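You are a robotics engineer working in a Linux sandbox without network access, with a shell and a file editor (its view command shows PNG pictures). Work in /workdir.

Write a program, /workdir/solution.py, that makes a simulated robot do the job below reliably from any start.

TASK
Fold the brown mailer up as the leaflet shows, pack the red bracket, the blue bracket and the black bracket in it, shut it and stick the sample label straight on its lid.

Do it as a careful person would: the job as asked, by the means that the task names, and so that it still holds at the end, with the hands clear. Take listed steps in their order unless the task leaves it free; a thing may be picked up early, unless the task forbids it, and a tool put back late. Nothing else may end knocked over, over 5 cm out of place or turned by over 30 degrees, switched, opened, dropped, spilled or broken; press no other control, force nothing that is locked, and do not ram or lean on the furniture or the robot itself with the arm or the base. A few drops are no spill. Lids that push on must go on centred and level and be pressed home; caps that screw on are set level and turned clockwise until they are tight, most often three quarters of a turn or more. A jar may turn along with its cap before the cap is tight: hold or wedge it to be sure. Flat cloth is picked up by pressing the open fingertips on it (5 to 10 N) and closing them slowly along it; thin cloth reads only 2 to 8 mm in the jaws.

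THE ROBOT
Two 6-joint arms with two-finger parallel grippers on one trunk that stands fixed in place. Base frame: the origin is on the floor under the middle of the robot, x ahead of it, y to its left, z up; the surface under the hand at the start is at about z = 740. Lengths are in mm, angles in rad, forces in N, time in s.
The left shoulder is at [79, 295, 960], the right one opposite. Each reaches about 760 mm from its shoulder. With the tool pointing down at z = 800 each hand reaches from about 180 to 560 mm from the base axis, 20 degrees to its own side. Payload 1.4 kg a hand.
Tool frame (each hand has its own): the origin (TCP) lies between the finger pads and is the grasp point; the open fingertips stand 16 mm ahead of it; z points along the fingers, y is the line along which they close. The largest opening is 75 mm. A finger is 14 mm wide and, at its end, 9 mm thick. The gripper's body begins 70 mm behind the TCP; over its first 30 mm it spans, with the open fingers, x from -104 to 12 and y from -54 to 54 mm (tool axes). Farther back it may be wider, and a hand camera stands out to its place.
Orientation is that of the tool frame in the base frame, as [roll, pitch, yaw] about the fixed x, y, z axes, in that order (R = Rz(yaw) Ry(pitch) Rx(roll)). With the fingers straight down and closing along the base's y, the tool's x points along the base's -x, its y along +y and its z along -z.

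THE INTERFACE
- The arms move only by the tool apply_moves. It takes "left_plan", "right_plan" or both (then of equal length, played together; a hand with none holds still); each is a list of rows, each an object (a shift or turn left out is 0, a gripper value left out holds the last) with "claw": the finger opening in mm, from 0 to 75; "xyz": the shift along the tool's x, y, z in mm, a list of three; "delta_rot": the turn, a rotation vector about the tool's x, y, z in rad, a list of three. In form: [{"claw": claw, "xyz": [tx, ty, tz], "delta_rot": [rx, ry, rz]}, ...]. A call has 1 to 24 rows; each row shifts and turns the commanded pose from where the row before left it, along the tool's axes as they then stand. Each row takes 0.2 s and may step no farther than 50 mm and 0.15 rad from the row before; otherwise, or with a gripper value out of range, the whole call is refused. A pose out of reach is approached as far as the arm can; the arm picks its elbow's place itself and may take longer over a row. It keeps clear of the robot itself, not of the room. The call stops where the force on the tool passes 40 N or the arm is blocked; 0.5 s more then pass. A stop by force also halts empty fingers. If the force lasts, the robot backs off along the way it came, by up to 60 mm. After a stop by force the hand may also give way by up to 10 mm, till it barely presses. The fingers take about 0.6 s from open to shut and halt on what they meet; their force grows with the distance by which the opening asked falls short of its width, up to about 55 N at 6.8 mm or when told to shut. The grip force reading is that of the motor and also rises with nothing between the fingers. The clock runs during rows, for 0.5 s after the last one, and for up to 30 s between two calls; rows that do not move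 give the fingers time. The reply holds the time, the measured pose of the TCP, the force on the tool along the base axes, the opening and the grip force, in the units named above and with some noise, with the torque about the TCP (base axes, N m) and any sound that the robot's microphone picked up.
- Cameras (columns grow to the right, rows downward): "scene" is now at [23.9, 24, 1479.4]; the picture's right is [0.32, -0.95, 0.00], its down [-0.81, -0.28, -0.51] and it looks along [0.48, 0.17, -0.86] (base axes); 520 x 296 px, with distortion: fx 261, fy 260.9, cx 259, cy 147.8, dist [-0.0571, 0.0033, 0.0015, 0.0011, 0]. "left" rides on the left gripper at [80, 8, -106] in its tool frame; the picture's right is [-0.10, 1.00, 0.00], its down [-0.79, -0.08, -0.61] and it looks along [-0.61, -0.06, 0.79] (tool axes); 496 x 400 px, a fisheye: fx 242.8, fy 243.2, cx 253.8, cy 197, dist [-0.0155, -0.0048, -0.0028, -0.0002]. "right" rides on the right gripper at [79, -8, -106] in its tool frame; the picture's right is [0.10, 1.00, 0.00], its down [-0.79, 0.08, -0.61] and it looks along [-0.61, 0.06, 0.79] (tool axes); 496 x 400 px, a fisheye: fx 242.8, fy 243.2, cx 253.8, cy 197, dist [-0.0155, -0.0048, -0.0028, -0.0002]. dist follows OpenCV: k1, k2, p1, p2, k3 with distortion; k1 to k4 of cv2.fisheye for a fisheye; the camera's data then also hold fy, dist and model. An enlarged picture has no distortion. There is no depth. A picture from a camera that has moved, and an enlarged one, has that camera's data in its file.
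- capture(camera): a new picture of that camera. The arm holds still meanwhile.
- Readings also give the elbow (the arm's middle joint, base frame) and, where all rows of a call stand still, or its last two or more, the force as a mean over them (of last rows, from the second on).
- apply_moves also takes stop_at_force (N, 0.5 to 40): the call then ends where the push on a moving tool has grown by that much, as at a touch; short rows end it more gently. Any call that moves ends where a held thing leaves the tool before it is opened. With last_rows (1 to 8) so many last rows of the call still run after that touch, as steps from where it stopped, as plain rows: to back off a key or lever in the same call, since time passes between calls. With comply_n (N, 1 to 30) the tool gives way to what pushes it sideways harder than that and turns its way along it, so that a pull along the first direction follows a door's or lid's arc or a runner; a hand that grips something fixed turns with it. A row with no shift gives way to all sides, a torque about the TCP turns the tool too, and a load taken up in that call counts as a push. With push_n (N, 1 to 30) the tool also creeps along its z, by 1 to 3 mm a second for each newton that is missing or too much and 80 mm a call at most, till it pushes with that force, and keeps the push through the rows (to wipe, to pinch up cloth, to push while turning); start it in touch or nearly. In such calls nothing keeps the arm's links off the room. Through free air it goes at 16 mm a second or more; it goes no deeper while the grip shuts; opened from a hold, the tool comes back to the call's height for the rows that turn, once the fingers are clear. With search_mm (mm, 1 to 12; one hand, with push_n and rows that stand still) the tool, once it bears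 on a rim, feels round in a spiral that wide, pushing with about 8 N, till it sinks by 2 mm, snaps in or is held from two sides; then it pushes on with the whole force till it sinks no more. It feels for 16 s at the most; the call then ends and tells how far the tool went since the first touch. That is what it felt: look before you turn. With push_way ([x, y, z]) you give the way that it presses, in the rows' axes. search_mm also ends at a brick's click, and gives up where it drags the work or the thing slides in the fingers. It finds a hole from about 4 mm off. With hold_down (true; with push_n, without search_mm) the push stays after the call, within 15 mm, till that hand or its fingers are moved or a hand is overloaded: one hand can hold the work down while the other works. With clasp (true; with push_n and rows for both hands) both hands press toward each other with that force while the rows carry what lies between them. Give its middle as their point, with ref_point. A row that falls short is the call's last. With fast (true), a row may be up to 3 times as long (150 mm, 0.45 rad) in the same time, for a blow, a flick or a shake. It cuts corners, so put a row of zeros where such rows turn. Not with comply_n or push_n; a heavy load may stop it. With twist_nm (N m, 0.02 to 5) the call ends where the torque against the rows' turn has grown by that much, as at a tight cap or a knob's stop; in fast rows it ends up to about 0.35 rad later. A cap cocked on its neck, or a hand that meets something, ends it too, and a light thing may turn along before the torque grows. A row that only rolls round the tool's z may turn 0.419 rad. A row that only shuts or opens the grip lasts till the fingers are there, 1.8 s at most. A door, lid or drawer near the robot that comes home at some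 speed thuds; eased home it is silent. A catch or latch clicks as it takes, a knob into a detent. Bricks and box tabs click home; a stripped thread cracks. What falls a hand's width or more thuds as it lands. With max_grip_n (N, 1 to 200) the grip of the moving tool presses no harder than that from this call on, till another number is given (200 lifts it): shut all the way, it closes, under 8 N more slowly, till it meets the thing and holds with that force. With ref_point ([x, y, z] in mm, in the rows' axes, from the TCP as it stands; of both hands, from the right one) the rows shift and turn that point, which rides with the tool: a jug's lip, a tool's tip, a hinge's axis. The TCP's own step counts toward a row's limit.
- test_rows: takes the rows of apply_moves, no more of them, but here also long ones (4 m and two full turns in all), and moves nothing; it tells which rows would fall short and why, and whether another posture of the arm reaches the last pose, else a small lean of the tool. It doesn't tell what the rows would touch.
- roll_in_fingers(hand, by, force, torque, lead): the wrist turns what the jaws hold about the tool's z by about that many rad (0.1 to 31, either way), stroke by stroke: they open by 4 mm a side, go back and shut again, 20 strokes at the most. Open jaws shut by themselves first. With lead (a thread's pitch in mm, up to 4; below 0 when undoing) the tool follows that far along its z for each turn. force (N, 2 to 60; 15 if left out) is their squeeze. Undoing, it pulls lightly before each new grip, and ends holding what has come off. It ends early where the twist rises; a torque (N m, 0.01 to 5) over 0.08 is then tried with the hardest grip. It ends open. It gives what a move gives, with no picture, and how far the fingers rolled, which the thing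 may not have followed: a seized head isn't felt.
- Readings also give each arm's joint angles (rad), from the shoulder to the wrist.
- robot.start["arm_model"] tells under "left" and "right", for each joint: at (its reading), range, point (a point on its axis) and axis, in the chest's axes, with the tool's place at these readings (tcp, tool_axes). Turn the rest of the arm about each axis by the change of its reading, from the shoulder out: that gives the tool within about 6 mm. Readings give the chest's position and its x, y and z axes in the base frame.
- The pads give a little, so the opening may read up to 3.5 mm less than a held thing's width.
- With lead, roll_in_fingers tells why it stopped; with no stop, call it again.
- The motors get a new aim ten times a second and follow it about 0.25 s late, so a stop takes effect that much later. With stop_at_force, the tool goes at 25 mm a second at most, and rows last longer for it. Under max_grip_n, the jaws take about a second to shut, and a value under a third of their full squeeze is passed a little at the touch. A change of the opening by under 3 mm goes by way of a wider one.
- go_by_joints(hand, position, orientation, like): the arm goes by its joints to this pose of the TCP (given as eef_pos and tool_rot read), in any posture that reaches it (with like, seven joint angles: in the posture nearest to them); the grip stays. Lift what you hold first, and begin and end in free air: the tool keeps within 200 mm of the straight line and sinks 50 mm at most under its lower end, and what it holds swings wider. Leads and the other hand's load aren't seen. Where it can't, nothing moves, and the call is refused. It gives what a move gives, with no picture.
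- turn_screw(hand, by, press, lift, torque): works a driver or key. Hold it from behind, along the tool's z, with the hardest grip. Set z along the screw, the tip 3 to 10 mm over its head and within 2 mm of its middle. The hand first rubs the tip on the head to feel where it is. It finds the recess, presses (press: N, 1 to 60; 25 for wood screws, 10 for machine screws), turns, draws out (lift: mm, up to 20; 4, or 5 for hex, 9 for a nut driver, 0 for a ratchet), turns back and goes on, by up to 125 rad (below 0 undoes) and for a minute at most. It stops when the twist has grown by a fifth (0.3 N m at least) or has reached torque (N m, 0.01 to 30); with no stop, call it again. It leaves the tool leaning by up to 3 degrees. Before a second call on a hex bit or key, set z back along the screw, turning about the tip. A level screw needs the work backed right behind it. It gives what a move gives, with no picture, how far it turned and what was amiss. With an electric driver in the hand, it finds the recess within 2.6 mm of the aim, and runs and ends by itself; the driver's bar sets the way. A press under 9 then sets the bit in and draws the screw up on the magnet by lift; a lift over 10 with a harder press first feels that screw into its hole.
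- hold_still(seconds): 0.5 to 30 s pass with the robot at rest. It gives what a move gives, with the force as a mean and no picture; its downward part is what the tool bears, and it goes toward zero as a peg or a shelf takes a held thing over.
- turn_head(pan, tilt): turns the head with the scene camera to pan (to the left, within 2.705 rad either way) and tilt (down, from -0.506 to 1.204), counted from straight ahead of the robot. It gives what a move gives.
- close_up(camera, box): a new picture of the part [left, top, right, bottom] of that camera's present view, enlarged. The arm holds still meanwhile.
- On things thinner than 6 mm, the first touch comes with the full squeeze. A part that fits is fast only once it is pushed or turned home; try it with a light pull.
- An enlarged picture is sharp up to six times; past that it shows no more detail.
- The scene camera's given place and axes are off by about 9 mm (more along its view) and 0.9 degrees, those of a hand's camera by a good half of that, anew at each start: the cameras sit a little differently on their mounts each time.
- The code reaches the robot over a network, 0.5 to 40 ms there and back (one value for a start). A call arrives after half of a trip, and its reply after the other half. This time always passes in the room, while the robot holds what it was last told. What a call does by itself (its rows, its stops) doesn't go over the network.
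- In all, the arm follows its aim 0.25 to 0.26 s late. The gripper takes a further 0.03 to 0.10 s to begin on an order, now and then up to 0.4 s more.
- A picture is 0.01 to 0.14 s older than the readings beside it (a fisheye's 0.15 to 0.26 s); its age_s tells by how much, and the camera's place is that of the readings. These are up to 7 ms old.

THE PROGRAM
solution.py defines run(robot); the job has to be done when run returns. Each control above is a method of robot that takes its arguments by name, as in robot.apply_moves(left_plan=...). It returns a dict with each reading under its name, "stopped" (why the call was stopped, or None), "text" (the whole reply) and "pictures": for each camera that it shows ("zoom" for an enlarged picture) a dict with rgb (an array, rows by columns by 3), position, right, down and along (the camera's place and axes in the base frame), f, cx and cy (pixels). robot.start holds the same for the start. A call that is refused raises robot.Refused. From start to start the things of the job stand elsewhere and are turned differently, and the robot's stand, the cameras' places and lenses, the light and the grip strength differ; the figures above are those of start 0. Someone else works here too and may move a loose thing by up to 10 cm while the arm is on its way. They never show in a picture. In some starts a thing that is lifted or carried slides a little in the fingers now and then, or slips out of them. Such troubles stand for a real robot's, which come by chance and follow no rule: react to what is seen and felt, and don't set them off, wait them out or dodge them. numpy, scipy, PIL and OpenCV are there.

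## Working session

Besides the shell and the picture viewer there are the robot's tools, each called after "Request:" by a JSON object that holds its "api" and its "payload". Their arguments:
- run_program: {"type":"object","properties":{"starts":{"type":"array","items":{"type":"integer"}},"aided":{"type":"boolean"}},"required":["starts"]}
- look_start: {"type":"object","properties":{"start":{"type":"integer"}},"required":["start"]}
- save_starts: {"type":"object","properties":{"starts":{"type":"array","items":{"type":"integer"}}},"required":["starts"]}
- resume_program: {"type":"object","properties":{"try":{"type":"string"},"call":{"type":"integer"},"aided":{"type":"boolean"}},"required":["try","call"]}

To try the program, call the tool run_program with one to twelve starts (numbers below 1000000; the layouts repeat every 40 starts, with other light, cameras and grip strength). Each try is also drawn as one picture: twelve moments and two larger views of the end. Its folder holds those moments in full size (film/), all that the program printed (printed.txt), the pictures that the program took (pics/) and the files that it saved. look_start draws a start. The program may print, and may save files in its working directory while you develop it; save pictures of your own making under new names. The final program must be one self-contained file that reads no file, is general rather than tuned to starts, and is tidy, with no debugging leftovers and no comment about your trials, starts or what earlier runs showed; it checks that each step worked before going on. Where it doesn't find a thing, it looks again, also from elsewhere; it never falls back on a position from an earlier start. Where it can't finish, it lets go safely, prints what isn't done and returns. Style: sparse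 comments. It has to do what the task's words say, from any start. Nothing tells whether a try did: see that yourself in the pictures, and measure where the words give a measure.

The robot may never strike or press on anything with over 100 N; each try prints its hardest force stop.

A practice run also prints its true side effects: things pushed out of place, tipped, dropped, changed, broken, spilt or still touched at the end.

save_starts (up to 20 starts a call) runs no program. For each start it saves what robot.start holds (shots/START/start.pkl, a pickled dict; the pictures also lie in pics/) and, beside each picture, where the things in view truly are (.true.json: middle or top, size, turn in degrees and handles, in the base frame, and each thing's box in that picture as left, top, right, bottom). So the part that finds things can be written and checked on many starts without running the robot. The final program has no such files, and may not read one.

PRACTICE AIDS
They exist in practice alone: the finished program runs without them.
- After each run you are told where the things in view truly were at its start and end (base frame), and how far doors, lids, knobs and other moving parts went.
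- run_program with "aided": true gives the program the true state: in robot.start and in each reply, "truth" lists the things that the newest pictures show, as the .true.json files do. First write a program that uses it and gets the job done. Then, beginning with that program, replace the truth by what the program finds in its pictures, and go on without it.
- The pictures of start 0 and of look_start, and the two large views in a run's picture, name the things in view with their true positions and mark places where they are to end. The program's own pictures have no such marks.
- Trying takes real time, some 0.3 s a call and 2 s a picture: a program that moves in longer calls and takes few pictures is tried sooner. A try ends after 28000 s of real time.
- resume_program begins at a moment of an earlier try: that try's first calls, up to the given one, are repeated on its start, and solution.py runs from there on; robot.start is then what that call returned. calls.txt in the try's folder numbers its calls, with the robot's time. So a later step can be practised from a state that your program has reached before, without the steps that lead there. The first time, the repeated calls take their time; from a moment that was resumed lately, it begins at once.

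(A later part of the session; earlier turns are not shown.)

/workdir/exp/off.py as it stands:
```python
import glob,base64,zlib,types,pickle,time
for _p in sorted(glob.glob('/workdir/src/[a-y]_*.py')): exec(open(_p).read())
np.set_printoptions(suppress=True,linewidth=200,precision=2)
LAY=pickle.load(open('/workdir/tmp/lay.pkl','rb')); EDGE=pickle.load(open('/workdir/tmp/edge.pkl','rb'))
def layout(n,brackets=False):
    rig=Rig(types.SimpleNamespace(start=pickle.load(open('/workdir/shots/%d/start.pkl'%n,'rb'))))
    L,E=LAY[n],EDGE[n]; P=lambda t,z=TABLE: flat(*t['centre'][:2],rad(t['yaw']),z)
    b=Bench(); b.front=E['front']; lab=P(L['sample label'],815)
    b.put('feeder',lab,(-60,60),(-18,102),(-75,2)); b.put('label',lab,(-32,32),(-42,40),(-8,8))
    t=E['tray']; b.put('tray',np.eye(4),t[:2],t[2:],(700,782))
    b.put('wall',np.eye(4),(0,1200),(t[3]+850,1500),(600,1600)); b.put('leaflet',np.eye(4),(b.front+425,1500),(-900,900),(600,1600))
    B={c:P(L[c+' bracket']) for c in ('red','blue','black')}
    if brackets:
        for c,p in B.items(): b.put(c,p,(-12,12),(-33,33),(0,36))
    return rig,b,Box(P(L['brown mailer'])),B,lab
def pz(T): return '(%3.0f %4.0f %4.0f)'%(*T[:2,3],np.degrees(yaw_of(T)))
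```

```bash
cd /workdir && cat old/lib.py
```

```text
def tips(claw):
    return np.array([(x,s*(claw/2+y),16) for x in(-6,8) for y in(0,9) for s in(-1,1)],float)
def foot(R,claw,point,push=None):
    """pose whose lowest tip corner is at point's height, and whose leading tip face (along push) is at point"""
    t=tips(claw)@R.T
    p=np.array(point,float)-t.mean(0)*(1,1,0)-Z*t[:,2].min()
    if push is not None:
        c=t-t.mean(0); p=p-push*(c@push).max()
    return frame(R,p)
class Dev:
    def __init__(s,robot):
        s.g,s.e=load_state(robot); s.box=Box(s.e['box'],s.e.get('angles'))
    def st(s,tag,cams=('scene',),h='left'):
        g=s.g; s.box=truth_box(g,s.box,cams); A=g[h]
        print(' %-7s#%d'%(tag,g.ncalls),at(inv(s.box.pose)@A.pose,TIP).round(),'w%.0f g%.0f'%(A.width,g.last[h+'_grip_force']),brief(s.box))
    def save(s,name,**k): save_state(s.g,name,box=s.box.pose,angles=s.box.angles,**k)
    def pin(s,h,xy,tilt=20,press=18,claw=75,cam=180,toward=0,z=CARD):
        g=s.g; p=at(s.box.pose,(*xy,z)); b=np.degrees(np.arctan2(*(p-g[h].points[0])[1::-1]))
        R=attitude(b+cam,b+toward,tilt); P=foot(R,claw,p)
        g.move(rest=1,**{h:[(shifted(P,Z*120),claw),shifted(P,Z*12)]}); g.settle(h); g.move(step=4,rest=1,**{h:[P,(P,claw,-press*Z)]})
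        print('pin',g[h].force,(g[h].pose[:3,3]-P[:3,3]).round(1),np.degrees(gap(g[h].pose,P)[1]).round(1)); return P
def press(g,h,P,box,claw=50,force=18):
    travel(g,h,shifted(P,Z*15),claw,box.cloud()); g.move(step=4,rest=1,**{h:[P,(P,claw,-force*Z)]})
def felt(A):
    "force the tips exert, from the joints' yield"
    J=np.array([A.torques(A.q,e) for e in np.eye(3)]).T; tau=(A.ik(A.command)+A.bias-A.q)/SOFT
    w=1/(DRAG/SOFT); return np.linalg.lstsq(J*w[:,None],tau*w,rcond=None)[0]
def pitched(p,lift=0): return frame(p=(0,0,lift))@hinge(vec(0,-WALL_Y,0),X,rad(p))
def back_off(p,d): return p@frame(p=(0,0,-d))
def unpin(g,h):
    A=g[h]; g.move(**{h:[(A.aim,A.claw,0*Z),shifted(A.aim,Z*30)]})
def home(g,h,cloud):
    travel(g,h,frame(attitude(180+g[h].side*20,g[h].side*20,20),(270,g[h].side*380,960)),g[h].claw,cloud)
def zoom(g,box,top=200):
    g.look('scene',zoom_box(g,at(box.pose,np.array([[x,y,z] for x in(-215,215) for y in(-120,130) for z in (0,top)]))))

def tell(box,poses):
    for p in poses:
        p=inv(box.pose)@p; u=p[:3,2]
        print('   tip',at(p,TIP).round(),'tilt %.0f lean %.0f cam %.0f'%(np.degrees(np.arccos(-u[2])),np.degrees(np.arctan2(-u[1],-u[0])),np.degrees(np.arctan2(p[1,0],p[0,0]))))
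LEVEL=np.concatenate([attitudes((a,a+180),[a],(8,18,26,34,42)) for a in range(0,360,15)])
def plan_pin(g,h,box,side,claw=36,states=None):
    s=SIDES[side]; spots=[(-s*x,y,CARD) for x in (30,45,58,70) for y in (-20,-5,10)]
    P=np.concatenate([box.pose@standing(LEVEL,claw,vec(*p)) for p in spots])
    tip=at(inv(box.pose),(P@vec([1,claw/2+5,16,1],[1,-claw/2-5,16,1]).T).transpose(0,2,1)[...,:3])
    P=P[(np.abs(tip[...,0]).max(1)<84)&(np.abs(tip[...,1]).max(1)<46)]
    cloud=np.concatenate([b.raised() for b in states or [box]])
    free=np.minimum(leeway(g,h,P,claw,cloud),leeway(g,h,backed(P,40),claw,cloud)); P,free=P[free>-5],free[free>-5]
    if not len(P): return None,-9
    away=(-s*at(inv(box.pose),balls(g[h],P))[...,0]-RADII).min(1)
    k=np.argmax(np.minimum(free,14)*3+np.minimum(away,45)*0.5); return P[k],free[k]
def plan_ear(g,h,box,name,mate,last=150):
    opts,frees,pushes=[],[],[]; rest=box.raised([name]); a0=box.angles[name]
    for a in [a0,a0]+[a for a in (30,60,90,115,135) if a>a0+10]+[last]:
        b=box.bent({name:a}); F=b.frame(name); push=unit(F[:3,2]*(1,1,0)); lever=np.interp(a,(0,60),(43,39))
        p=at(F,(lever,0,-MID)); p[2]=box.pose[2,3]+np.interp(a,(100,135),(12,6))
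        P=standing(ATTITUDES,0,p-push*(8 if not opts else 0),push); own=b.cloud([name]); high=own[:,2]>p[2]+30
        cloud=np.r_[rest,own[high]+push*4]
        free=leeway(g,h,P,0,cloud,own,mate)
        if not opts or a==last: free=np.minimum(free,leeway(g,h,backed(P,50),0,cloud,own,mate))
        opts.append(P); frees.append(free); pushes.append(push)
    poses,room=weave(g[h],opts,frees,(1+ATTITUDES[:,2,2])*4)
    return poses,pushes,room
def jaws(box,s,x1,z1,claw,lean,y=-15,front=25):
    "pose with the leading finger's inner tip edge (its lowest end) at x1,z1"
    R=rot(Y*s*rad(lean))@rot(X*rad(front))@attitude(-90); d=np.sign(R[0,1])*-s
    return box.pose@tip_at(R,vec(s*x1,y,z1),vec(8,d*claw/2,16))
def jaws2(box,s,x,z,claw,lean,y=-15,front=25):
    "pose with the trailing finger's inner tip edge (its lowest end) at x,z"
    R=rot(X*rad(front))@rot(Y*s*rad(lean))@attitude(-90); d=np.sign(R[0,1])*s
    return box.pose@tip_at(R,vec(s*x,y,z),vec(8,d*claw/2,16))
def jaws3(box,s,x,z,claw,lean,y=-15,front=25):
    "pose with the leading finger's outer tip edge (its lowest end) at x,z"
    R=rot(X*rad(front))@rot(Y*s*rad(lean))@attitude(-90); d=np.sign(R[0,1])*-s
    return box.pose@tip_at(R,vec(s*x,y,z),vec(8,d*(claw/2+9),16))
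def sidest(d,tag,side,p=None):
    g=d.g; d.box=b=truth_box(g,d.box,(side,)); a=b.angles; A=g[side]
    print(' %-8s#%d o%.0f t%.0f i%.0f ears %.0f %.0f walls %.0f %.0f w%.0f g%.0f'%(tag,g.ncalls,a[side+' outer'],a[side+' top'],a[side+' inner'],a[side+' front ear'],a[side+' back ear'],a['front'],a['back'],A.width,g.last[side+'_grip_force']),'' if p is None else ((A.pose[:3,3]-p[:3,3])@b.pose[:3,:3]).round())
def follow(d,side,way,fn,look=(),y=-10):
    g=d.g; s=SIDES[side]; box=d.box; inward=-s*box.pose[:3,0]
    for k,w in enumerate(way):
        p=fn(box,s,*w[:4],y,w[4])
        for n in range(3):
            why=g.move(step=5,turn=0.07,rest=1,**{side:(p,w[2],inward*w[5]-Z*w[6])})
            if not why: break
            if 'left the tool' not in why: raise Failed('stop')
        if k in look: sidest(d,'%d,%d'%w[:2],side,p)
def held(box,side,o,phi,slant=20,y=-5):
    s=SIDES[side]; b=box.bent({side+' outer':o,side+' top':phi-o-3,side+' inner':3})
    opts=[gripping(b,side+' inner',(30,y*s),-slant*s,f) for f in (0,1)]
    return min(opts,key=lambda p:p[:3,0]@box.pose[:3,1])
def touching(r,claw,point,push):
    tips=vec(*[(x,s*(claw/2+y),16) for x in (-6,8) for y in (0,9) for s in (-1,1)])@r.swapaxes(-1,-2)
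    middle=tips.mean(-2)
    return stack(r,point-middle-push*((tips-middle[...,None,:])@push).max(-1)[...,None])
def chain(name):
    out=[name]
    for n,p in PANELS.items():
        if p.parent in out: out.append(n)
    return out
def plan_wall(g,h,box,name,mate,x,last=147):
    opts,frees,pushes=[],[],[]; a0=box.angles[name]; rest=box.raised(chain(name))
    for a in [a0,a0]+[a for a in (70,90,110,125,137) if a>a0+10]+[last]:
        b=box.bent({name:a}); F=b.frame(name); push=F[:3,2]; along=np.sign(F[:3,1]@box.pose[:3,0])
        p=at(F,(43,x*along,-MID))
        P=touching(ATTITUDES,0,p-push*(12 if not opts else 0),push); own=b.cloud(chain(name)); near=np.linalg.norm(own-p,axis=1)<35
        free=leeway(g,h,P,0,np.r_[rest,own[~near]+push*4],own[near],mate)
        if not opts: free=np.minimum(free,leeway(g,h,backed(P,50),0,rest,own,mate))
        opts.append(P); frees.append(free); pushes.append(push)
    poses,room=weave(g[h],opts,frees,(1+ATTITUDES[:,2,2])*4)
    return poses,pushes,room
def plan_pin2(g,h,box,states,spots,claw):
    s=SIDES[h]
    P=np.concatenate([box.pose@standing(LEVEL,claw,vec(s*x,y,CARD)) for x,y in spots])
    tip=at(inv(box.pose),(P@vec([1,claw/2+5,16,1],[1,-claw/2-5,16,1]).T).transpose(0,2,1)[...,:3])
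    P=P[(np.abs(tip[...,0]).max(1)<205)&(np.abs(tip[...,1]).max(1)<46)]
    cloud=np.concatenate([b.raised() for b in states])[::2]
    free=np.minimum(leeway(g,h,P,claw,cloud),leeway(g,h,backed(P,40),claw,cloud)); P,free=P[free>-5],free[free>-5]
    if not len(P): return None,-9
    away=(s*at(inv(box.pose),balls(g[h],P))[...,0]-RADII).min(1); x=s*at(inv(box.pose),P[:,:3,3])[:,0]
    k=np.argmax(np.minimum(free,12)*3+np.minimum(away,120)*0.5-x*0.3); return P[k],free[k]
def do_wall(d,h,name,x):
    g=d.g; poses,pushes,r=plan_wall(g,h,d.box,name,posture(g[other(h)]),x); print(name,r); tell(d.box,poses[1::2])
    travel(g,h,backed(poses[0],50),0,d.box.raised()); g.move(step=8,rest=1,**{h:poses[0]}); g.settle(h)
    for k,(p,u) in enumerate(zip(poses[1:],pushes[1:])):
        g.move(step=6,turn=0.07,rest=1,**{h:(p,0,u*min(0.5*k,2))})
    d.st('swept',(h,),h)
    g.move(rest=1,**{h:(p,0,unit(u-Z)*17)}); g.call('hold_still',seconds=8); d.st('held',(h,'scene'),h)
    g.move(step=8,**{h:[(p,0,0*Z)]+poses[-2:1:-1]+[poses[0],backed(poses[0],60)]}); d.st('free',(h,'scene'),h)
def do_ear(d,side,name,last=132):
    g=d.g; poses,pushes,r=plan_ear(g,side,d.box,name,posture(g[other(side)]),last); print(name,r)
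    travel(g,side,backed(poses[0],50),0,d.box.raised()); g.move(step=8,rest=1,**{side:poses[0]}); g.settle(side)
    g.move(step=6,turn=0.07,rest=1,**{side:[(p,0,u*min(0.5+0.3*k,1.2)) for k,(p,u) in enumerate(zip(poses[1:],pushes[1:]))]})
    g.call('hold_still',seconds=6); d.st('held',(side,),side)
    g.move(step=8,**{side:[(poses[-2],0,0*Z),poses[-3],poses[-4],backed(poses[-4],60)]}); d.st('free',(side,'scene'),side)
def do_side(d,side):
    g=d.g; s=SIDES[side]; A=g[side]; box=d.box; inward=-s*box.pose[:3,0]
    way=[(223,0,0,0,15,0,3),(213,0,0,0,15,4,3),(211,16,0,0,15,4.5,0),(205,31,0,0,15,4.5,0),(194,44,0,0,15,4,0),(178,52,0,0,15,3,0),(160,54,0,0,15,1.5,0),(142,48,0,0,15,1.5,0)]
    travel(g,side,shifted(jaws3(box,s,*way[0][:4],-10,15),Z*20),0,box.raised())
    follow(d,side,way,jaws3,(7,))
    g.call('hold_still',seconds=5)
    g.move(step=10,**{side:[(jaws3(box,s,175,52,0,0,-10,15),0,0*Z),jaws3(box,s,210,50,0,0,-10,15),jaws3(box,s,215,90,0,10,-10,15)]})
    G=held(box,side,3,62)
    g.move(step=15,**{side:[(backed(G,50),45),G]},rest=1); g.grip(rest=1,**{side:0})
    g.move(step=5,turn=0.07,rest=1,**{side:[(held(box,side,o,phi,30),0,3*(Z*np.cos(rad(o))+inward*np.sin(rad(o)))) for o,phi in ((20,64),(40,68),(60,74),(72,80))]}); sidest(d,'lift',side)
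    g.call('hold_still',seconds=6)
    G=held(box,side,40,66,30)
    g.move(step=8,**{side:(G,0,0*Z)}); g.grip(**{side:40}); g.move(**{side:backed(A.aim,45)}); sidest(d,'free',side); d.save('raised')
def do_roll(d,side):
    g=d.g; s=SIDES[side]; A=g[side]; box=d.box
    way=[(215,36,50,42,20,0,0),(185,28,50,42,18,0,0),(150,28,50,42,15,0.5,0),(130,33,50,42,15,0.5,0),(112,40,50,42,15,0.5,0),(96,44,50,42,18,0.5,0),(96,44,50,30,22,0.5,0),(96,44,52,18,28,0.5,1),(96,44,54,6,30,0.5,2),(96,32,50,3,30,0.5,3),(96,20,40,3,30,0.5,2),(96,12,28,3,30,0.5,1),(96,10,18,0,30,0,1)]
    g.move(step=15,**{side:[(shifted(jaws2(box,s,*way[0][:4],0,20),Z*50),50)]})
    follow(d,side,way,jaws2,range(5,20),0)
    d.save('hooked')
    for k in range(12):
        g.heard=''
        follow(d,side,[(99,30,28,-3,30,0,0),(99,30,12,-6,30,0,0),(97,14,12,-6,30,0,8)],jaws2,(2,),0)
        if 'click' in g.heard: break
    follow(d,side,[(100,20,50,0,30,0,0)],jaws2,(0,),0); d.save('side')
WIDE=attitudes(range(0,360,24),range(0,360,15),(15,30,45,60,75,90))
def plan_poke(g,h,box,name,point,crease,angles,mate):
    opts,frees=[],[]
    for k,a in enumerate(angles):
        b=box.bent({crease:a}); F=b.frame(name); p=at(F,(*point,-MID)); push=F[:3,2]
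        P=touching(WIDE,0,p,push); own=b.cloud(chain(crease)); near=np.linalg.norm(own-p,axis=1)<35; rest=b.raised(chain(crease))
        free=leeway(g,h,P,0,np.r_[rest,own[~near]+push*4],own[near],mate)
        if not k: free=np.minimum(free,leeway(g,h,backed(P,45),0,box.raised(),None,mate))
        opts.append(P); frees.append(free)
    poses,r=weave(g[h],opts,frees); return poses,push,r
def poke(d,h,name,point,crease,tgt,force):
    g=d.g; b=d.box; poses,push,r=plan_poke(g,h,b,name,point,crease,(b.angles[crease]-10,tgt),posture(g[other(h)])); print(name,r); tell(b,poses)
    travel(g,h,backed(poses[0],45),0,b.raised()); g.move(step=8,rest=1,**{h:poses[0]}); g.settle(h); g.move(step=4,rest=2,**{h:(poses[1],0,push*force)}); sidest(d,'pushed',other(h))
    g.move(step=8,**{h:[(poses[0],0,0*Z),backed(poses[0],45)]}); sidest(d,'let go',other(h))
def lid_attitudes(box,side,slants=(0,15,30,45,60),swings=(-10,0,10,20)):
    "fingers pointing inward along the lid's plane, closing across it"
    s=SIDES[side]; L=box.frame('lid')[:3,:3]; up,n=L[:,0],L[:,2]; out=s*box.pose[:3,0]; R=[]; info=[]
    for a in slants:
        for b in swings:
            z0=-out*np.cos(rad(a))-up*np.sin(rad(a)); z=z0*np.cos(rad(b))-n*np.sin(rad(b)); y=n*np.cos(rad(b))+z0*np.sin(rad(b))
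            for f in (1,-1): R.append(np.c_[np.cross(y*f,z),y*f,z]); info.append((a,b,f))
    return np.array(R),info
def fold_way(box,name,R,where):
    C=box.crease(name); y=at(inv(C),where)[1]; f=np.sign(R[:,:,1]@C[:3,2]); k=PANELS[name].length/48
    lead=R@TIP+R[:,:,1]*f[:,None]*(20*k+4.5)
    return [(stack(R,at(C,(a*k,y,n*k))-lead),C[:3,:3]@vec(fa,0,fn)) for a,n,fa,fn in ((40,-4,0,0),(33,18,0,0.5),(18,34,-1,1),(0,38,-2,0.3),(-20,38,-3,-0.5),(-42,38,-2.5,-0.5))],40*k
def plan_fold(g,side,box,name,u,x,mate):
    R,info=lid_attitudes(box,side,slants=(0,8,15,22,30,38,45,60),swings=(-8,0,8)); s=SIDES[side]; L=box.frame('lid')
    way,claw=fold_way(box,name,R,at(L,(u,-s*x,0))); rest=box.cloud([n for n in PANELS if n not in (name,'lid')]); free=99; lid=box.cloud(['lid']+([side+' wing'] if name=='tuck' else []))
    for P,push in way: free=np.minimum(free,leeway(g,side,P,claw,rest if name!='tuck' else box.cloud([n for n in PANELS if n not in (name,'lid',side+' wing')]),None,mate))
    free=np.minimum(free,rooms(P,claw,lid)[1])
    free=np.minimum(free,leeway(g,side,backed(way[0][0],45),claw,box.cloud(),None,mate))
    return way,claw,free,info
def plan_hold(g,side,box,u,mate):
    R,info=lid_attitudes(box,side,swings=(0,)); s=SIDES[side]
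    P=stack(R,at(box.frame('lid'),(u,-s*(WING_X-12),0))-R@TIP); rest=box.cloud([n for n in PANELS if n not in (side+' wing','lid')])
    return P,np.minimum(leeway(g,side,P,40,rest,None,mate),leeway(g,side,backed(P,70),40,box.cloud(),None,mate)),info
def do_hold(d,side):
    g=d.g; P,free,info=plan_hold(g,side,d.box,38,posture(g[other(side)])); k=np.argmax(free); print('hold',info[k],free[k])
    travel(g,side,backed(P[k],70),40,d.box.cloud()); g.move(step=8,rest=1,**{side:P[k]}); g.settle(side); g.move(rest=1,**{side:P[k]}); g.grip(rest=1,**{side:0}); d.st('hold',(side,'scene'),side)
def do_fold(d,side,name,u,x,shut=0,scale=1):
    g=d.g; h=other(side); way,claw,free,info=plan_fold(g,side,d.box,name,u,x,posture(g[h])); k=np.argmax(np.minimum(free,12)-np.abs(np.array(info)[:,1])*0.2); print(name,info[k],free[k])
    travel(g,side,backed(way[0][0][k],45),claw,d.box.cloud()); g.move(step=8,rest=1,**{side:way[0][0][k]}); g.settle(side); H=g[h].aim
    for n,(P,push) in enumerate(way[1:]):
        g.move(step=5,rest=1,**{side:(P[k],claw,push*scale),h:(H,0,-push*scale)})
        if n>1: d.st('w%d'%n,(side,),side)
    C=d.box.crease(name); P=shifted(P[k],-C[:3,2]*(claw/2-max(shut,10)/2-2))
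    g.move(step=3,rest=2,**{side:(P,shut,0*Z),h:(H,0,0*Z)}); g.call('hold_still',seconds=6); d.st('pinch',(side,'scene'),side); zoom(g,d.box)
def let_go(d,side):
    g=d.g; A=g[side]; g.move(step=5,**{side:(shifted(A.aim,d.box.frame('lid')[:3,2]*22),62)}); g.move(step=10,**{side:backed(g[side].aim,70)}); d.st('free',(side,'scene'),side)
def plan_break(g,side,box,name,points,slants,mate,last=65):
    opts=[(p,a,f) for p in points for a in slants for f in (0,1)]; rest=box.cloud([n for n in PANELS if n!=name]); way=[]; free=99
    for w in (box.angles[name],20,42,last):
        b=box.bent({name:w}); P=np.array([gripping(b,name,*o) for o in opts]); way.append(P)
        free=np.minimum(free,leeway(g,side,P,30 if len(way) in (1,3) else 3,rest,None,mate))
    for P in (way[0],way[2]): free=np.minimum(free,leeway(g,side,backed(P,50),30,rest,None,mate))
    return way,free,opts
def do_break(d,side,name):
    g=d.g; s=SIDES[side]
    if name=='tuck': way,free,opts=plan_break(g,side,d.box,name,[(30,-s*52)],[-s*a for a in (20,35,50,65,80)],posture(g[other(side)]))
    else: way,free,opts=plan_break(g,side,d.box,name,[(24,y*s) for y in (-10,0,8)],[s*a for a in (0,15,30,45,60)],posture(g[other(side)]))
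    k=np.argmax(free); print(name,opts[k],free[k])
    travel(g,side,backed(way[0][k],50),30,d.box.cloud()); g.move(step=8,rest=1,**{side:way[0][k]}); g.settle(side); g.move(rest=1,**{side:way[0][k]}); g.grip(rest=1,**{side:0})
    g.move(step=5,turn=0.08,rest=3,**{side:[P[k] for P in way[1:]]}); d.st('bent',(side,'scene'),side)
    g.move(step=5,turn=0.08,**{side:way[2][k]}); g.grip(**{side:30}); g.move(step=10,**{side:backed(way[2][k],50)}); d.st('free',(side,'scene'),side)
def do_shut(d,h,x=0):
    g=d.g; box=d.box; opts=[];frees=[];pushes=[]; a0=box.angles['lid']
    for a in [a0-12]+[a for a in (45,60,75,86) if a>a0+5]+[96]:
        b=box.bent({'lid':a}); F=b.frame('lid'); p=at(F,(88,x,-MID)); P=touching(ATTITUDES,0,p,F[:3,2]); own=b.cloud(chain('lid')); near=np.linalg.norm(own-p,axis=1)<35
        opts.append(P); pushes.append(F[:3,2]); frees.append(leeway(g,h,P,0,np.r_[b.raised(chain('lid')),own[~near]+F[:3,2]*4],own[near],posture(g[other(h)])))
    poses,r=weave(g[h],opts,frees,(1+ATTITUDES[:,2,2])*4); print('shut',r); tell(box,poses[::2])
    travel(g,h,shifted(poses[0],-pushes[0]*15+Z*30),0,box.cloud()); g.move(step=8,rest=1,**{h:poses[0]}); g.settle(h)
    for p,u in zip(poses[1:],pushes[1:]):
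        g.move(step=5,turn=0.07,rest=1,**{h:(p,0,u*1)}); d.st('lid',(h,'scene'),h)
    for f in (4,9):
        g.move(rest=3,**{h:(p,0,-Z*f)}); d.st('press%d'%f,(h,'scene'),h)
    g.call('hold_still',seconds=5)
    g.move(step=5,**{h:[(p,0,0*Z),shifted(p,Z*60)]}); d.st('up',(h,'scene'),h); zoom(g,d.box,100)
def do_wallhold(d,h,states=None):
    g=d.g; s=SIDES[h]; b=d.box; opts=[((34,y*s),a*s,f) for y in (25,45,60) for a in (0,15,30,45) for f in (0,1)]
    P=np.array([gripping(b,'front',*o) for o in opts]); rest=np.concatenate([x.cloud([n for n in PANELS if n!='front']) for x in states or [b]]); mate=posture(g[other(h)])
    free=np.minimum(leeway(g,h,P,24,rest,None,mate),leeway(g,h,backed(P,50),24,rest,None,mate))
    away=(s*at(inv(b.pose),balls(g[h],P))[...,0]-RADII).min(1); k=np.nanargmax(np.minimum(free,12)*3+np.minimum(away,40)*0.5); print('wallhold',opts[k],free[k],away[k]); tell(b,P[k:k+1])
    travel(g,h,backed(P[k],50),24,b.cloud()); g.move(step=8,rest=1,**{h:P[k]}); g.settle(h); g.move(rest=1,**{h:P[k]}); g.grip(rest=1,**{h:0}); d.st('wallhold',(h,'scene'),h)
def do_tip(d,h,x):
    g=d.g; box=d.box; opts=[];frees=[];pushes=[]; a0=box.angles['lid']; m=other(h); H=g[m].aim
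    for a in [a0-9,a0,20,42]:
        b=box.bent({'lid':a}); F=b.frame('lid'); p=at(F,(88,x,-MID)); P=touching(WIDE,0,p,F[:3,2]); own=b.cloud(chain('lid')); near=np.linalg.norm(own-p,axis=1)<35
        opts.append(P); pushes.append(F[:3,2]); frees.append(leeway(g,h,P,0,np.r_[b.raised(chain('lid')),own[~near]+F[:3,2]*4],own[near],posture(g[m])))
        if a<a0: frees[0]=np.minimum(frees[0],leeway(g,h,backed(P,40),0,box.cloud()))
    poses,r=weave(g[h],opts,frees,(1+WIDE[:,2,2])*2); print('tip',r); tell(box,poses[::3])
    travel(g,h,backed(poses[0],40),0,box.cloud()); g.move(step=8,rest=1,**{h:poses[0]}); g.settle(h)
    for p,u,f in zip(poses[1:],pushes[1:],(1,4,3)):
        g.move(step=5,turn=0.07,rest=1,**{h:(p,0,u*f)}); d.st('lid',(h,'scene'),h)
    g.call('hold_still',seconds=3)
    g.move(step=8,**{h:[(poses[2],0,0*Z),poses[1]]}); d.st('free',(h,'scene'),h)
def thing(g,name): return [t for t in g.truth if t['name']==name][0]
def do_pack(d,n,x,y,yaw,slot):
    g=d.g; A=g['right']; box=d.box; K=flat(x,y,rad(yaw))
    opts=[(f,t,k) for f in (90,270) for t in (-30,-15,0,12,22,32) for k in (0,180)]
    H=np.array([tip_at(attitude(f,f+180,t),Z*13) for f,t,k in opts]); P=K@H; Q=np.array([box.pose@flat(slot,0,rad(k),CARD+1) for f,t,k in opts])@H
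    cloud=box.raised(); free=np.min([leeway(g,'right',T,c,cloud) for T,c in ((P,40),(backed(P,50),40),(Q,24),(frame(p=Z*70)@Q,8))],0); k=np.argmax(free); print(n,opts[k],free[k]); P,Q=P[k],Q[k]
    travel(g,'right',backed(P,50),40,box.cloud()); g.move(step=10,rest=1,right=P); g.grip(rest=1,right=0); g.move(step=15,right=shifted(P,Z*90))
    travel(g,'right',shifted(Q,Z*75),0,box.cloud()); g.move(step=10,rest=1,right=Q); g.grip(rest=1,right=24); g.move(step=15,right=backed(Q,80)); d.st(n,('right',),'right'); print(thing(g,n+' bracket'))
def do_push(d,h,x,states=None):
    g=d.g; box=d.box; opts=[];frees=[];pushes=[]; m=other(h)
    way=[(box.angles['lid'],box.angles['tuck']-14,0),(box.angles['lid'],box.angles['tuck'],0),(40,66,1),(50,82,2),(57,94,3),(66,96,3.3),(73,96,3.3),(79,96,3.3)]
    for a,t,f in way:
        b=box.bent({'lid':a,'tuck':t}); F=b.frame('tuck'); p=at(F,(36,x,-MID)); P=prodding(ATTITUDES,0,p,unit(box.pose[:3,1]-Z*0.5)); own=b.cloud(chain('lid')); near=np.linalg.norm(own-p,axis=1)<35
        opts.append(P); pushes.append(F[:3,2]*f); frees.append(leeway(g,h,P,0,np.r_[b.raised(chain('lid')),own[~near]+F[:3,2]*4],own[near],posture(g[m])))
    poses,r=weave(g[h],opts,frees,(1+ATTITUDES[:,2,2])*4); print('push',r); tell(box,poses)
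    travel(g,h,poses[0],0,box.cloud())
    for p,u in zip(poses[1:],pushes[1:]):
        g.move(step=5,turn=0.07,rest=1,**{h:(p,0,u)}); d.st('push',('scene',),h)
    zoom(g,d.box,120)

def do_tuck(d,side,last=95):
    g=d.g; s=SIDES[side]; box=d.box; mate=posture(g[other(side)])
    opts=[((a,-s*x),-s*sl,f) for a,x in ((30,52),(24,62),(34,30)) for sl in (0,20,35,50,65,80,90) for f in (0,1)]; rest=box.cloud([n for n in PANELS if n!='tuck']); way=[]; free=99
    for w in (0,30,55,75,last):
        P=np.array([gripping(box.bent({'tuck':w}),'tuck',*o) for o in opts]); way.append(P); free=np.minimum(free,leeway(g,side,P,30 if w in (0,55) else 3,rest,None,mate))
    for P in (way[0],way[2]): free=np.minimum(free,leeway(g,side,backed(P,50),30,rest,None,mate))
    k=np.argmax(free); print('tuck',opts[k],free[k])
    travel(g,side,backed(way[0][k],50),30,d.box.cloud()); g.move(step=8,rest=1,**{side:way[0][k]}); g.settle(side); g.move(rest=1,**{side:way[0][k]}); g.grip(rest=1,**{side:0})
    g.move(step=5,turn=0.08,rest=3,**{side:[P[k] for P in way[1:]]}); g.call('hold_still',seconds=4); d.st('bent',(side,'scene'),side)
    g.move(step=5,turn=0.08,**{side:[way[3][k],way[2][k]]}); g.grip(**{side:30}); g.move(step=10,**{side:backed(way[2][k],50)}); d.st('free',(side,'scene'),side)
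def do_backstop(d,h):
    g=d.g; box=d.box; s=SIDES[h]
    R=attitudes(range(0,360,15),range(0,360,15),(25,35,45,52)); P=np.concatenate([box.pose@standing(R,0,vec(s*x,WALL_Y+7,0),-Y) for x in (10,30)])
    cloud=np.concatenate([box.bent({'lid':a}).cloud(['lid','tuck']) for a in (box.angles['lid'],60)]); rest=box.cloud([n for n in PANELS if n not in ('lid','tuck','back','base')])
    free=np.minimum(leeway(g,h,P,0,np.r_[cloud,rest],box.cloud(['back'])),leeway(g,h,frame(p=box.pose[:3,1]*20+Z*20)@P,0,box.cloud()))
    away=(s*at(inv(box.pose),balls(g[h],P))[...,0]-RADII).min(1); k=np.nanargmax(np.minimum(free,10)*3+np.minimum(away,60)*0.4); print('stop',free[k],away[k]); tell(box,P[k:k+1]); P=P[k]
    travel(g,h,shifted(P,box.pose[:3,1]*20+Z*20),0,box.cloud()); g.move(step=6,rest=1,**{h:shifted(P,Z*4)}); g.settle(h); g.move(step=4,rest=1,**{h:[P,(P,0,-Z*12)]}); d.st('stop',('scene',),h)

def prodding(r,claw,point,push):
    tips=vec(*[(x,s*(claw/2+y),16) for x in (-6,8) for y in (0,9) for s in (-1,1)])@r.swapaxes(-1,-2)
    lead=tips@push; w=np.exp((lead-lead.max(-1,keepdims=True))/1.0); c=(tips*w[...,None]).sum(-2)/w.sum(-1)[...,None]
    return stack(r,point-c)
def do_push2(d,h,x,claw=42):
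    g=d.g; box=d.box; m=other(h); a0,t0=box.angles['lid'],box.angles['tuck']
    info=[(t,l,w,c) for t in (42,48) for l in (-24,-12,0,12,24) for w in (-12,0,12) for c in (0,180)]
    R=np.array([box.pose[:3,:3]@rot(Z*rad(w))@rot(Y*rad(l))@rot(X*rad(t))@attitude(c) for t,l,w,c in info]); sign=np.sign(R[:,:,1]@box.pose[:3,1])
    ref=R@TIP-R[:,:,1]*sign[:,None]*claw/2; way=[]; free=99
    for a,t,f in [(a0,t0-16,0),(a0,t0,0),(40,66,1),(50,82,2),(57,94,3),(66,96,3.3),(73,96,3.3)]:
        b=box.bent({'lid':a,'tuck':t}); F=b.frame('tuck'); way.append((stack(R,at(F,(36,x,-MID))-ref),F[:3,2]*f))
        free=np.minimum(free,leeway(g,h,way[-1][0],claw,b.raised(chain('lid')+['front']),None,posture(g[m])))
    k=np.argmax(np.minimum(free,12)-np.abs(np.array(info)[:,1:3]).sum(1)*0.1); print('push',info[k],free[k])
    travel(g,h,way[0][0][k],claw,box.cloud())
    for P,u in way[1:]:
        g.move(step=5,turn=0.07,rest=1,**{h:(P[k],claw,u)}); d.st('push',('scene',),h)
    for c in (32,22,12):
        Q=tip_at(R[k],at(box.pose,(-x,-57,64)),TIP-Y*sign[k]*c/2); g.move(step=3,rest=2,**{h:(Q,c,-Z*4)}); d.st('c%d'%c,('scene',),h)
    zoom(g,d.box,120)
    g.move(step=5,**{h:[(Q,12,0*Z),shifted(Q,Z*30)]}); d.st('up',('scene',),h)
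    Q=tip_at(R[k],at(box.pose,(-x,-30,62))); g.move(step=5,rest=2,**{h:[(shifted(Q,Z*30),0),Q,(Q,0,-Z*8)]}); d.st('press',('scene',),h); g.call('hold_still',seconds=5)
    g.move(step=5,**{h:[(Q,0,0*Z),shifted(Q,Z*60)]})
```

```bash
cd /workdir && cat tmp/p1.py; cat exp/e39.py; cat exp/e27.py; cat exp/e22.py
```

```text
exec(open('/workdir/exp/off.py').read())
print(len(hand_points(0)),len(PLACES))
rig,b,box,B,lab=layout(6)
def own(w):
    t=time.time(); r=[np.min([elbow_room(*s[:4]) for s in st],0) for st in w.groups()]
    return ' '.join('%.0f/%d'%(x.max(),(x>=min(x.max()-4,5)).sum()) for x in r)+'  %.1fs'%(time.time()-t)
W=box.bent({'front':84,'back':84}); T=W.bent({s+k:v for s in SIDES for k,v in ((' outer',90),(' top',79),(' inner',100),(' front ear',90),(' back ear',90))})
for name,w in dict(pry=prying(box,'left',30),scoop=scooping(box.bent({'front':20}),'left',35),pin=pinning(box,'right',[(x,y) for x in (65,110,150) for y in (-10,20)],50,[box.bent({'front':a}) for a in (90,147)]),
  sweep=sweeping(box.bent({'front':52}),'left'),heel=heeling(box.bent({'front':84}),'right'),lever=levering(box.bent({'front':84}),'right'),
  pin2=pinning(W,'left',[(x,y) for x in (45,58,70) for y in (-20,-5,10)],36,[W]),pin3=pinning(T,'right',[(x,y) for x in (30,45,58) for y in (-20,-5,10)],36,[T]),
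  fe=tucking(W,'right','right front ear'),be=tucking(W.bent({'right front ear':84}),'right','right back ear'),curl=curling(W,'right'),lift=lifting(W,'right'),roll=rolling(W,'right'),
  hold=holding(T,'left'),bw=bending(T,'right','right wing'),fw=folding(T.bent({'right wing':35}),'right'),tuck=bending(T.bent({'right wing':172}),'left','tuck'),fw2=folding(T.bent({'left wing':35,'tuck':53}),'left'),
  back=backing(T.bent({'lid':22,'tuck':53,'left wing':103,'right wing':103}),'right'),shut=shutting(T.bent({'lid':22,'tuck':53,'left wing':103,'right wing':103}),'left'),
  mv=moving('right','red',B['red'],slots(T,42),T.raised()),lab=labelling(T.bent({'lid':98,'tuck':80,'left wing':103,'right wing':103}),'right',lab)).items(): print(name,len(w.steps[0][0]),own(w))
# compare with the old recipes
import types
O={}
for p in sorted(glob.glob('old/src_v1/[a-y]_*.py'))+['old/lib.py']: exec(open(p).read(),O)
ob=O['Box'](W.pose,W.angles)
for side,s in SIDES.items():
    print(side,gap(curling(W,side).steps[3][0][0],O['jaws3'](ob,s,211,16,0,0,-10,15)),gap(lifting(W,side).steps[2][0][1],O['held'](ob,side,20,64,30)),gap(rolling(W,side).steps[7][0][0],O['jaws2'](ob,s,96,44,50,30,0,22)))
    R,info=O['lid_attitudes'](ob,side); a,sw,f=np.array(info,float).T
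    print(min(np.abs(lid_attitudes(W,side,a,sw*k,f*j)-R).max() for k in (1,-1) for j in (1,-1)))
print(gap(gripping(W.frame('front'),vec(30,10,0),20,1),O['gripping'](ob,'front',(30,10),20,0)),gap(gripping(W.frame('front'),vec(30,10,0),20,-1),O['gripping'](ob,'front',(30,10),20,1)),np.abs(attitude(30,70,25)-O['attitude'](30,70,25)).max())
def run(robot):
    d=Dev(robot); g=d.g; L,R=g['left'],g['right']; B=d.e['B']
    def E(th,p,ear=0,B=B): return gripping(Box(B@pitched(p),{'back':th,'right back ear':ear}),'right back ear',(22,22),35)
    g.move(step=8,turn=0.06,right=[E(*k) for k in ((0,25),(30,25),(60,22),(90,15),(115,10),(128,8))],rest=1); d.st('128',h='right')
    for th,p,ear,f in ((135,5,-10,3),(142,2,-22,8),(148,0,-32,13),(152,0,-36,17)):
        P=E(th,p,ear); print('floor',(at(P,hand_corners(3))[:,2].min()-TABLE).round(),leeway(g,'right',P[None],3,np.zeros((0,3))).round())
        g.move(step=8,turn=0.06,right=(P,0,-f*Z),rest=2); d.st('%d'%th,h='right'); print(R.force,np.degrees(gap(P,R.pose)[1]).round())
    g.call('hold_still',seconds=8); d.st('held',h='right'); zoom(g,d.box)
    W=flat(430,170,rad(-105))
    g.move(step=8,turn=0.06,right=[(E(140,2,-25),0,0*Z),E(120,3,-20),E(100,3,-20),E(88,3,-20),E(88,3,-20,W),E(88,0,-20,W)],rest=1); d.st('back',h='right'); print('floor',at(R.aim,hand_corners(3))[:,2].min()-TABLE)
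    g.grip(right=24,rest=1); g.move(right=back_off(R.aim,50)); home(g,'right',d.box.cloud()); d.st('free',h='right'); zoom(g,d.box); d.save('walls')
def run(robot):
    d=Dev(robot); g=d.g; L,R=g['left'],g['right']
    unpin(g,'right'); home(g,'right',d.box.cloud()); d.st('start')
    B=flat(460,200,rad(-125)); heel=lambda a: hinge(vec(-213.8,50.8,0),unit([0.4,0.92,0]),-rad(a)); H=B@heel(15)
    G=gripping(d.box,'front',(30,-25),0,1); hold=inv(d.box.pose)@G; print(slack(L,(H@hold)[None]))
    travel(g,'left',back_off(G,50),30,d.box.cloud()); g.move(step=8,left=G,rest=1); g.grip(left=0,rest=1); d.st('grip')
    g.move(step=10,turn=0.06,left=[blend(d.box.pose,B,0.3)@heel(1)@hold,B@heel(2)@hold,H@hold],rest=1); d.st('lifted',('left','scene')); zoom(g,d.box)
    b=Box(H,d.box.angles); print([ (t['name'],t['centre']) for t in g.truth if 'back' in t['name']], at(b.frame('right back ear'),(26,0,0)),at(b.frame('back'),(29,0,0)))
    E=gripping(b.bent({'right back ear':12}),'right back ear',(22,22),35); print('floor',at(E,hand_corners(60))[:,2].min())
    travel(g,'right',back_off(E,60),60,b.cloud()); g.look('right'); g.move(step=8,right=E,rest=1); g.look('right'); g.grip(right=0,rest=1); d.st('ear',('right','scene'),'right')
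    if R.width<1: return
    g.grip(left=30,rest=1); g.move(left=back_off(L.aim,60)); home(g,'left',b.cloud()); d.st('free',('right','scene'),'right'); zoom(g,d.box)
    d.save('earheld',B=B)
    for th,p in ((0,25),(30,25),(60,22),(90,15),(115,10),(130,9),(140,8)):
        b=Box(B@pitched(p),{'back':th}); g.move(step=8,turn=0.06,right=gripping(b,'right back ear',(22,22),35),rest=1); d.st('%d'%th,('scene',),'right'); print(R.force,R.q)
    zoom(g,d.box)
def run(robot):
    g,e=load_state(robot); box=Box(e['box'],e.get('angles')); A=g['left']
    name='front'; L=57.7
    def st(tag,cams=('left',)):
        nonlocal box
        box=truth_box(g,box,cams); print('  %-7s'%tag,A.width,g.last['left_grip_force'],A.force,gap(A.pose,A.aim)[0].round(1),brief(box))
    st('start')
    H=box.crease(name)@frame(p=(0,-25,0)); out=np.degrees(yaw_of(H))
    R0=attitude(out-90); sgn=-np.sign((H[:3,:3].T@R0[:,1])[0])
    RR=lambda t: rot(H[:3,1]*rad(t))@R0
    def P(t,x,z,w): return tip_at(RR(t),at(H,(x,0,z-MID)),vec(1,-sgn*w/2,16))
    t=35; w=26; phi=rad(box.angles[name]); ex,ez=L*np.cos(phi),L*np.sin(phi)
    z=9*np.sin(rad(t))+1; x=ex-(ez-z)*np.tan(rad(t))
    g.move(left=[(P(10,x+25,70,w),w),P(t,x+25,50,w),P(t,x+18,z+8,w)]); g.move(step=4,left=[P(t,x+12,z,w),P(t,x,z,w)],rest=1); st('under')
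    def G(phi,depth,press=0):
        return shifted(tip_at(RR(90-phi),at(H,(L-depth)*vec(np.cos(rad(phi)),0,np.sin(rad(phi))))),-press*Z)
    g.move(step=4,left=(G(90-t,16),0),rest=2); st('shut')
    g.move(step=4,turn=0.08,left=[G(p,16,2) for p in (65,75,90)],rest=1); st('90')
    g.grip(left=12,rest=1); g.move(step=5,left=G(90,30)); g.grip(left=0,rest=1); st('regrip')
    hold=inv(box.pose)@A.pose
    target=flat(420,120,rad(-24))
    g.move(step=12,turn=0.08,left=target@hold,rest=1); st('carried',('left','scene'))
    save_state(g,'carried',box=box.pose,angles=box.angles,hold=hold)
    print(hold)
```

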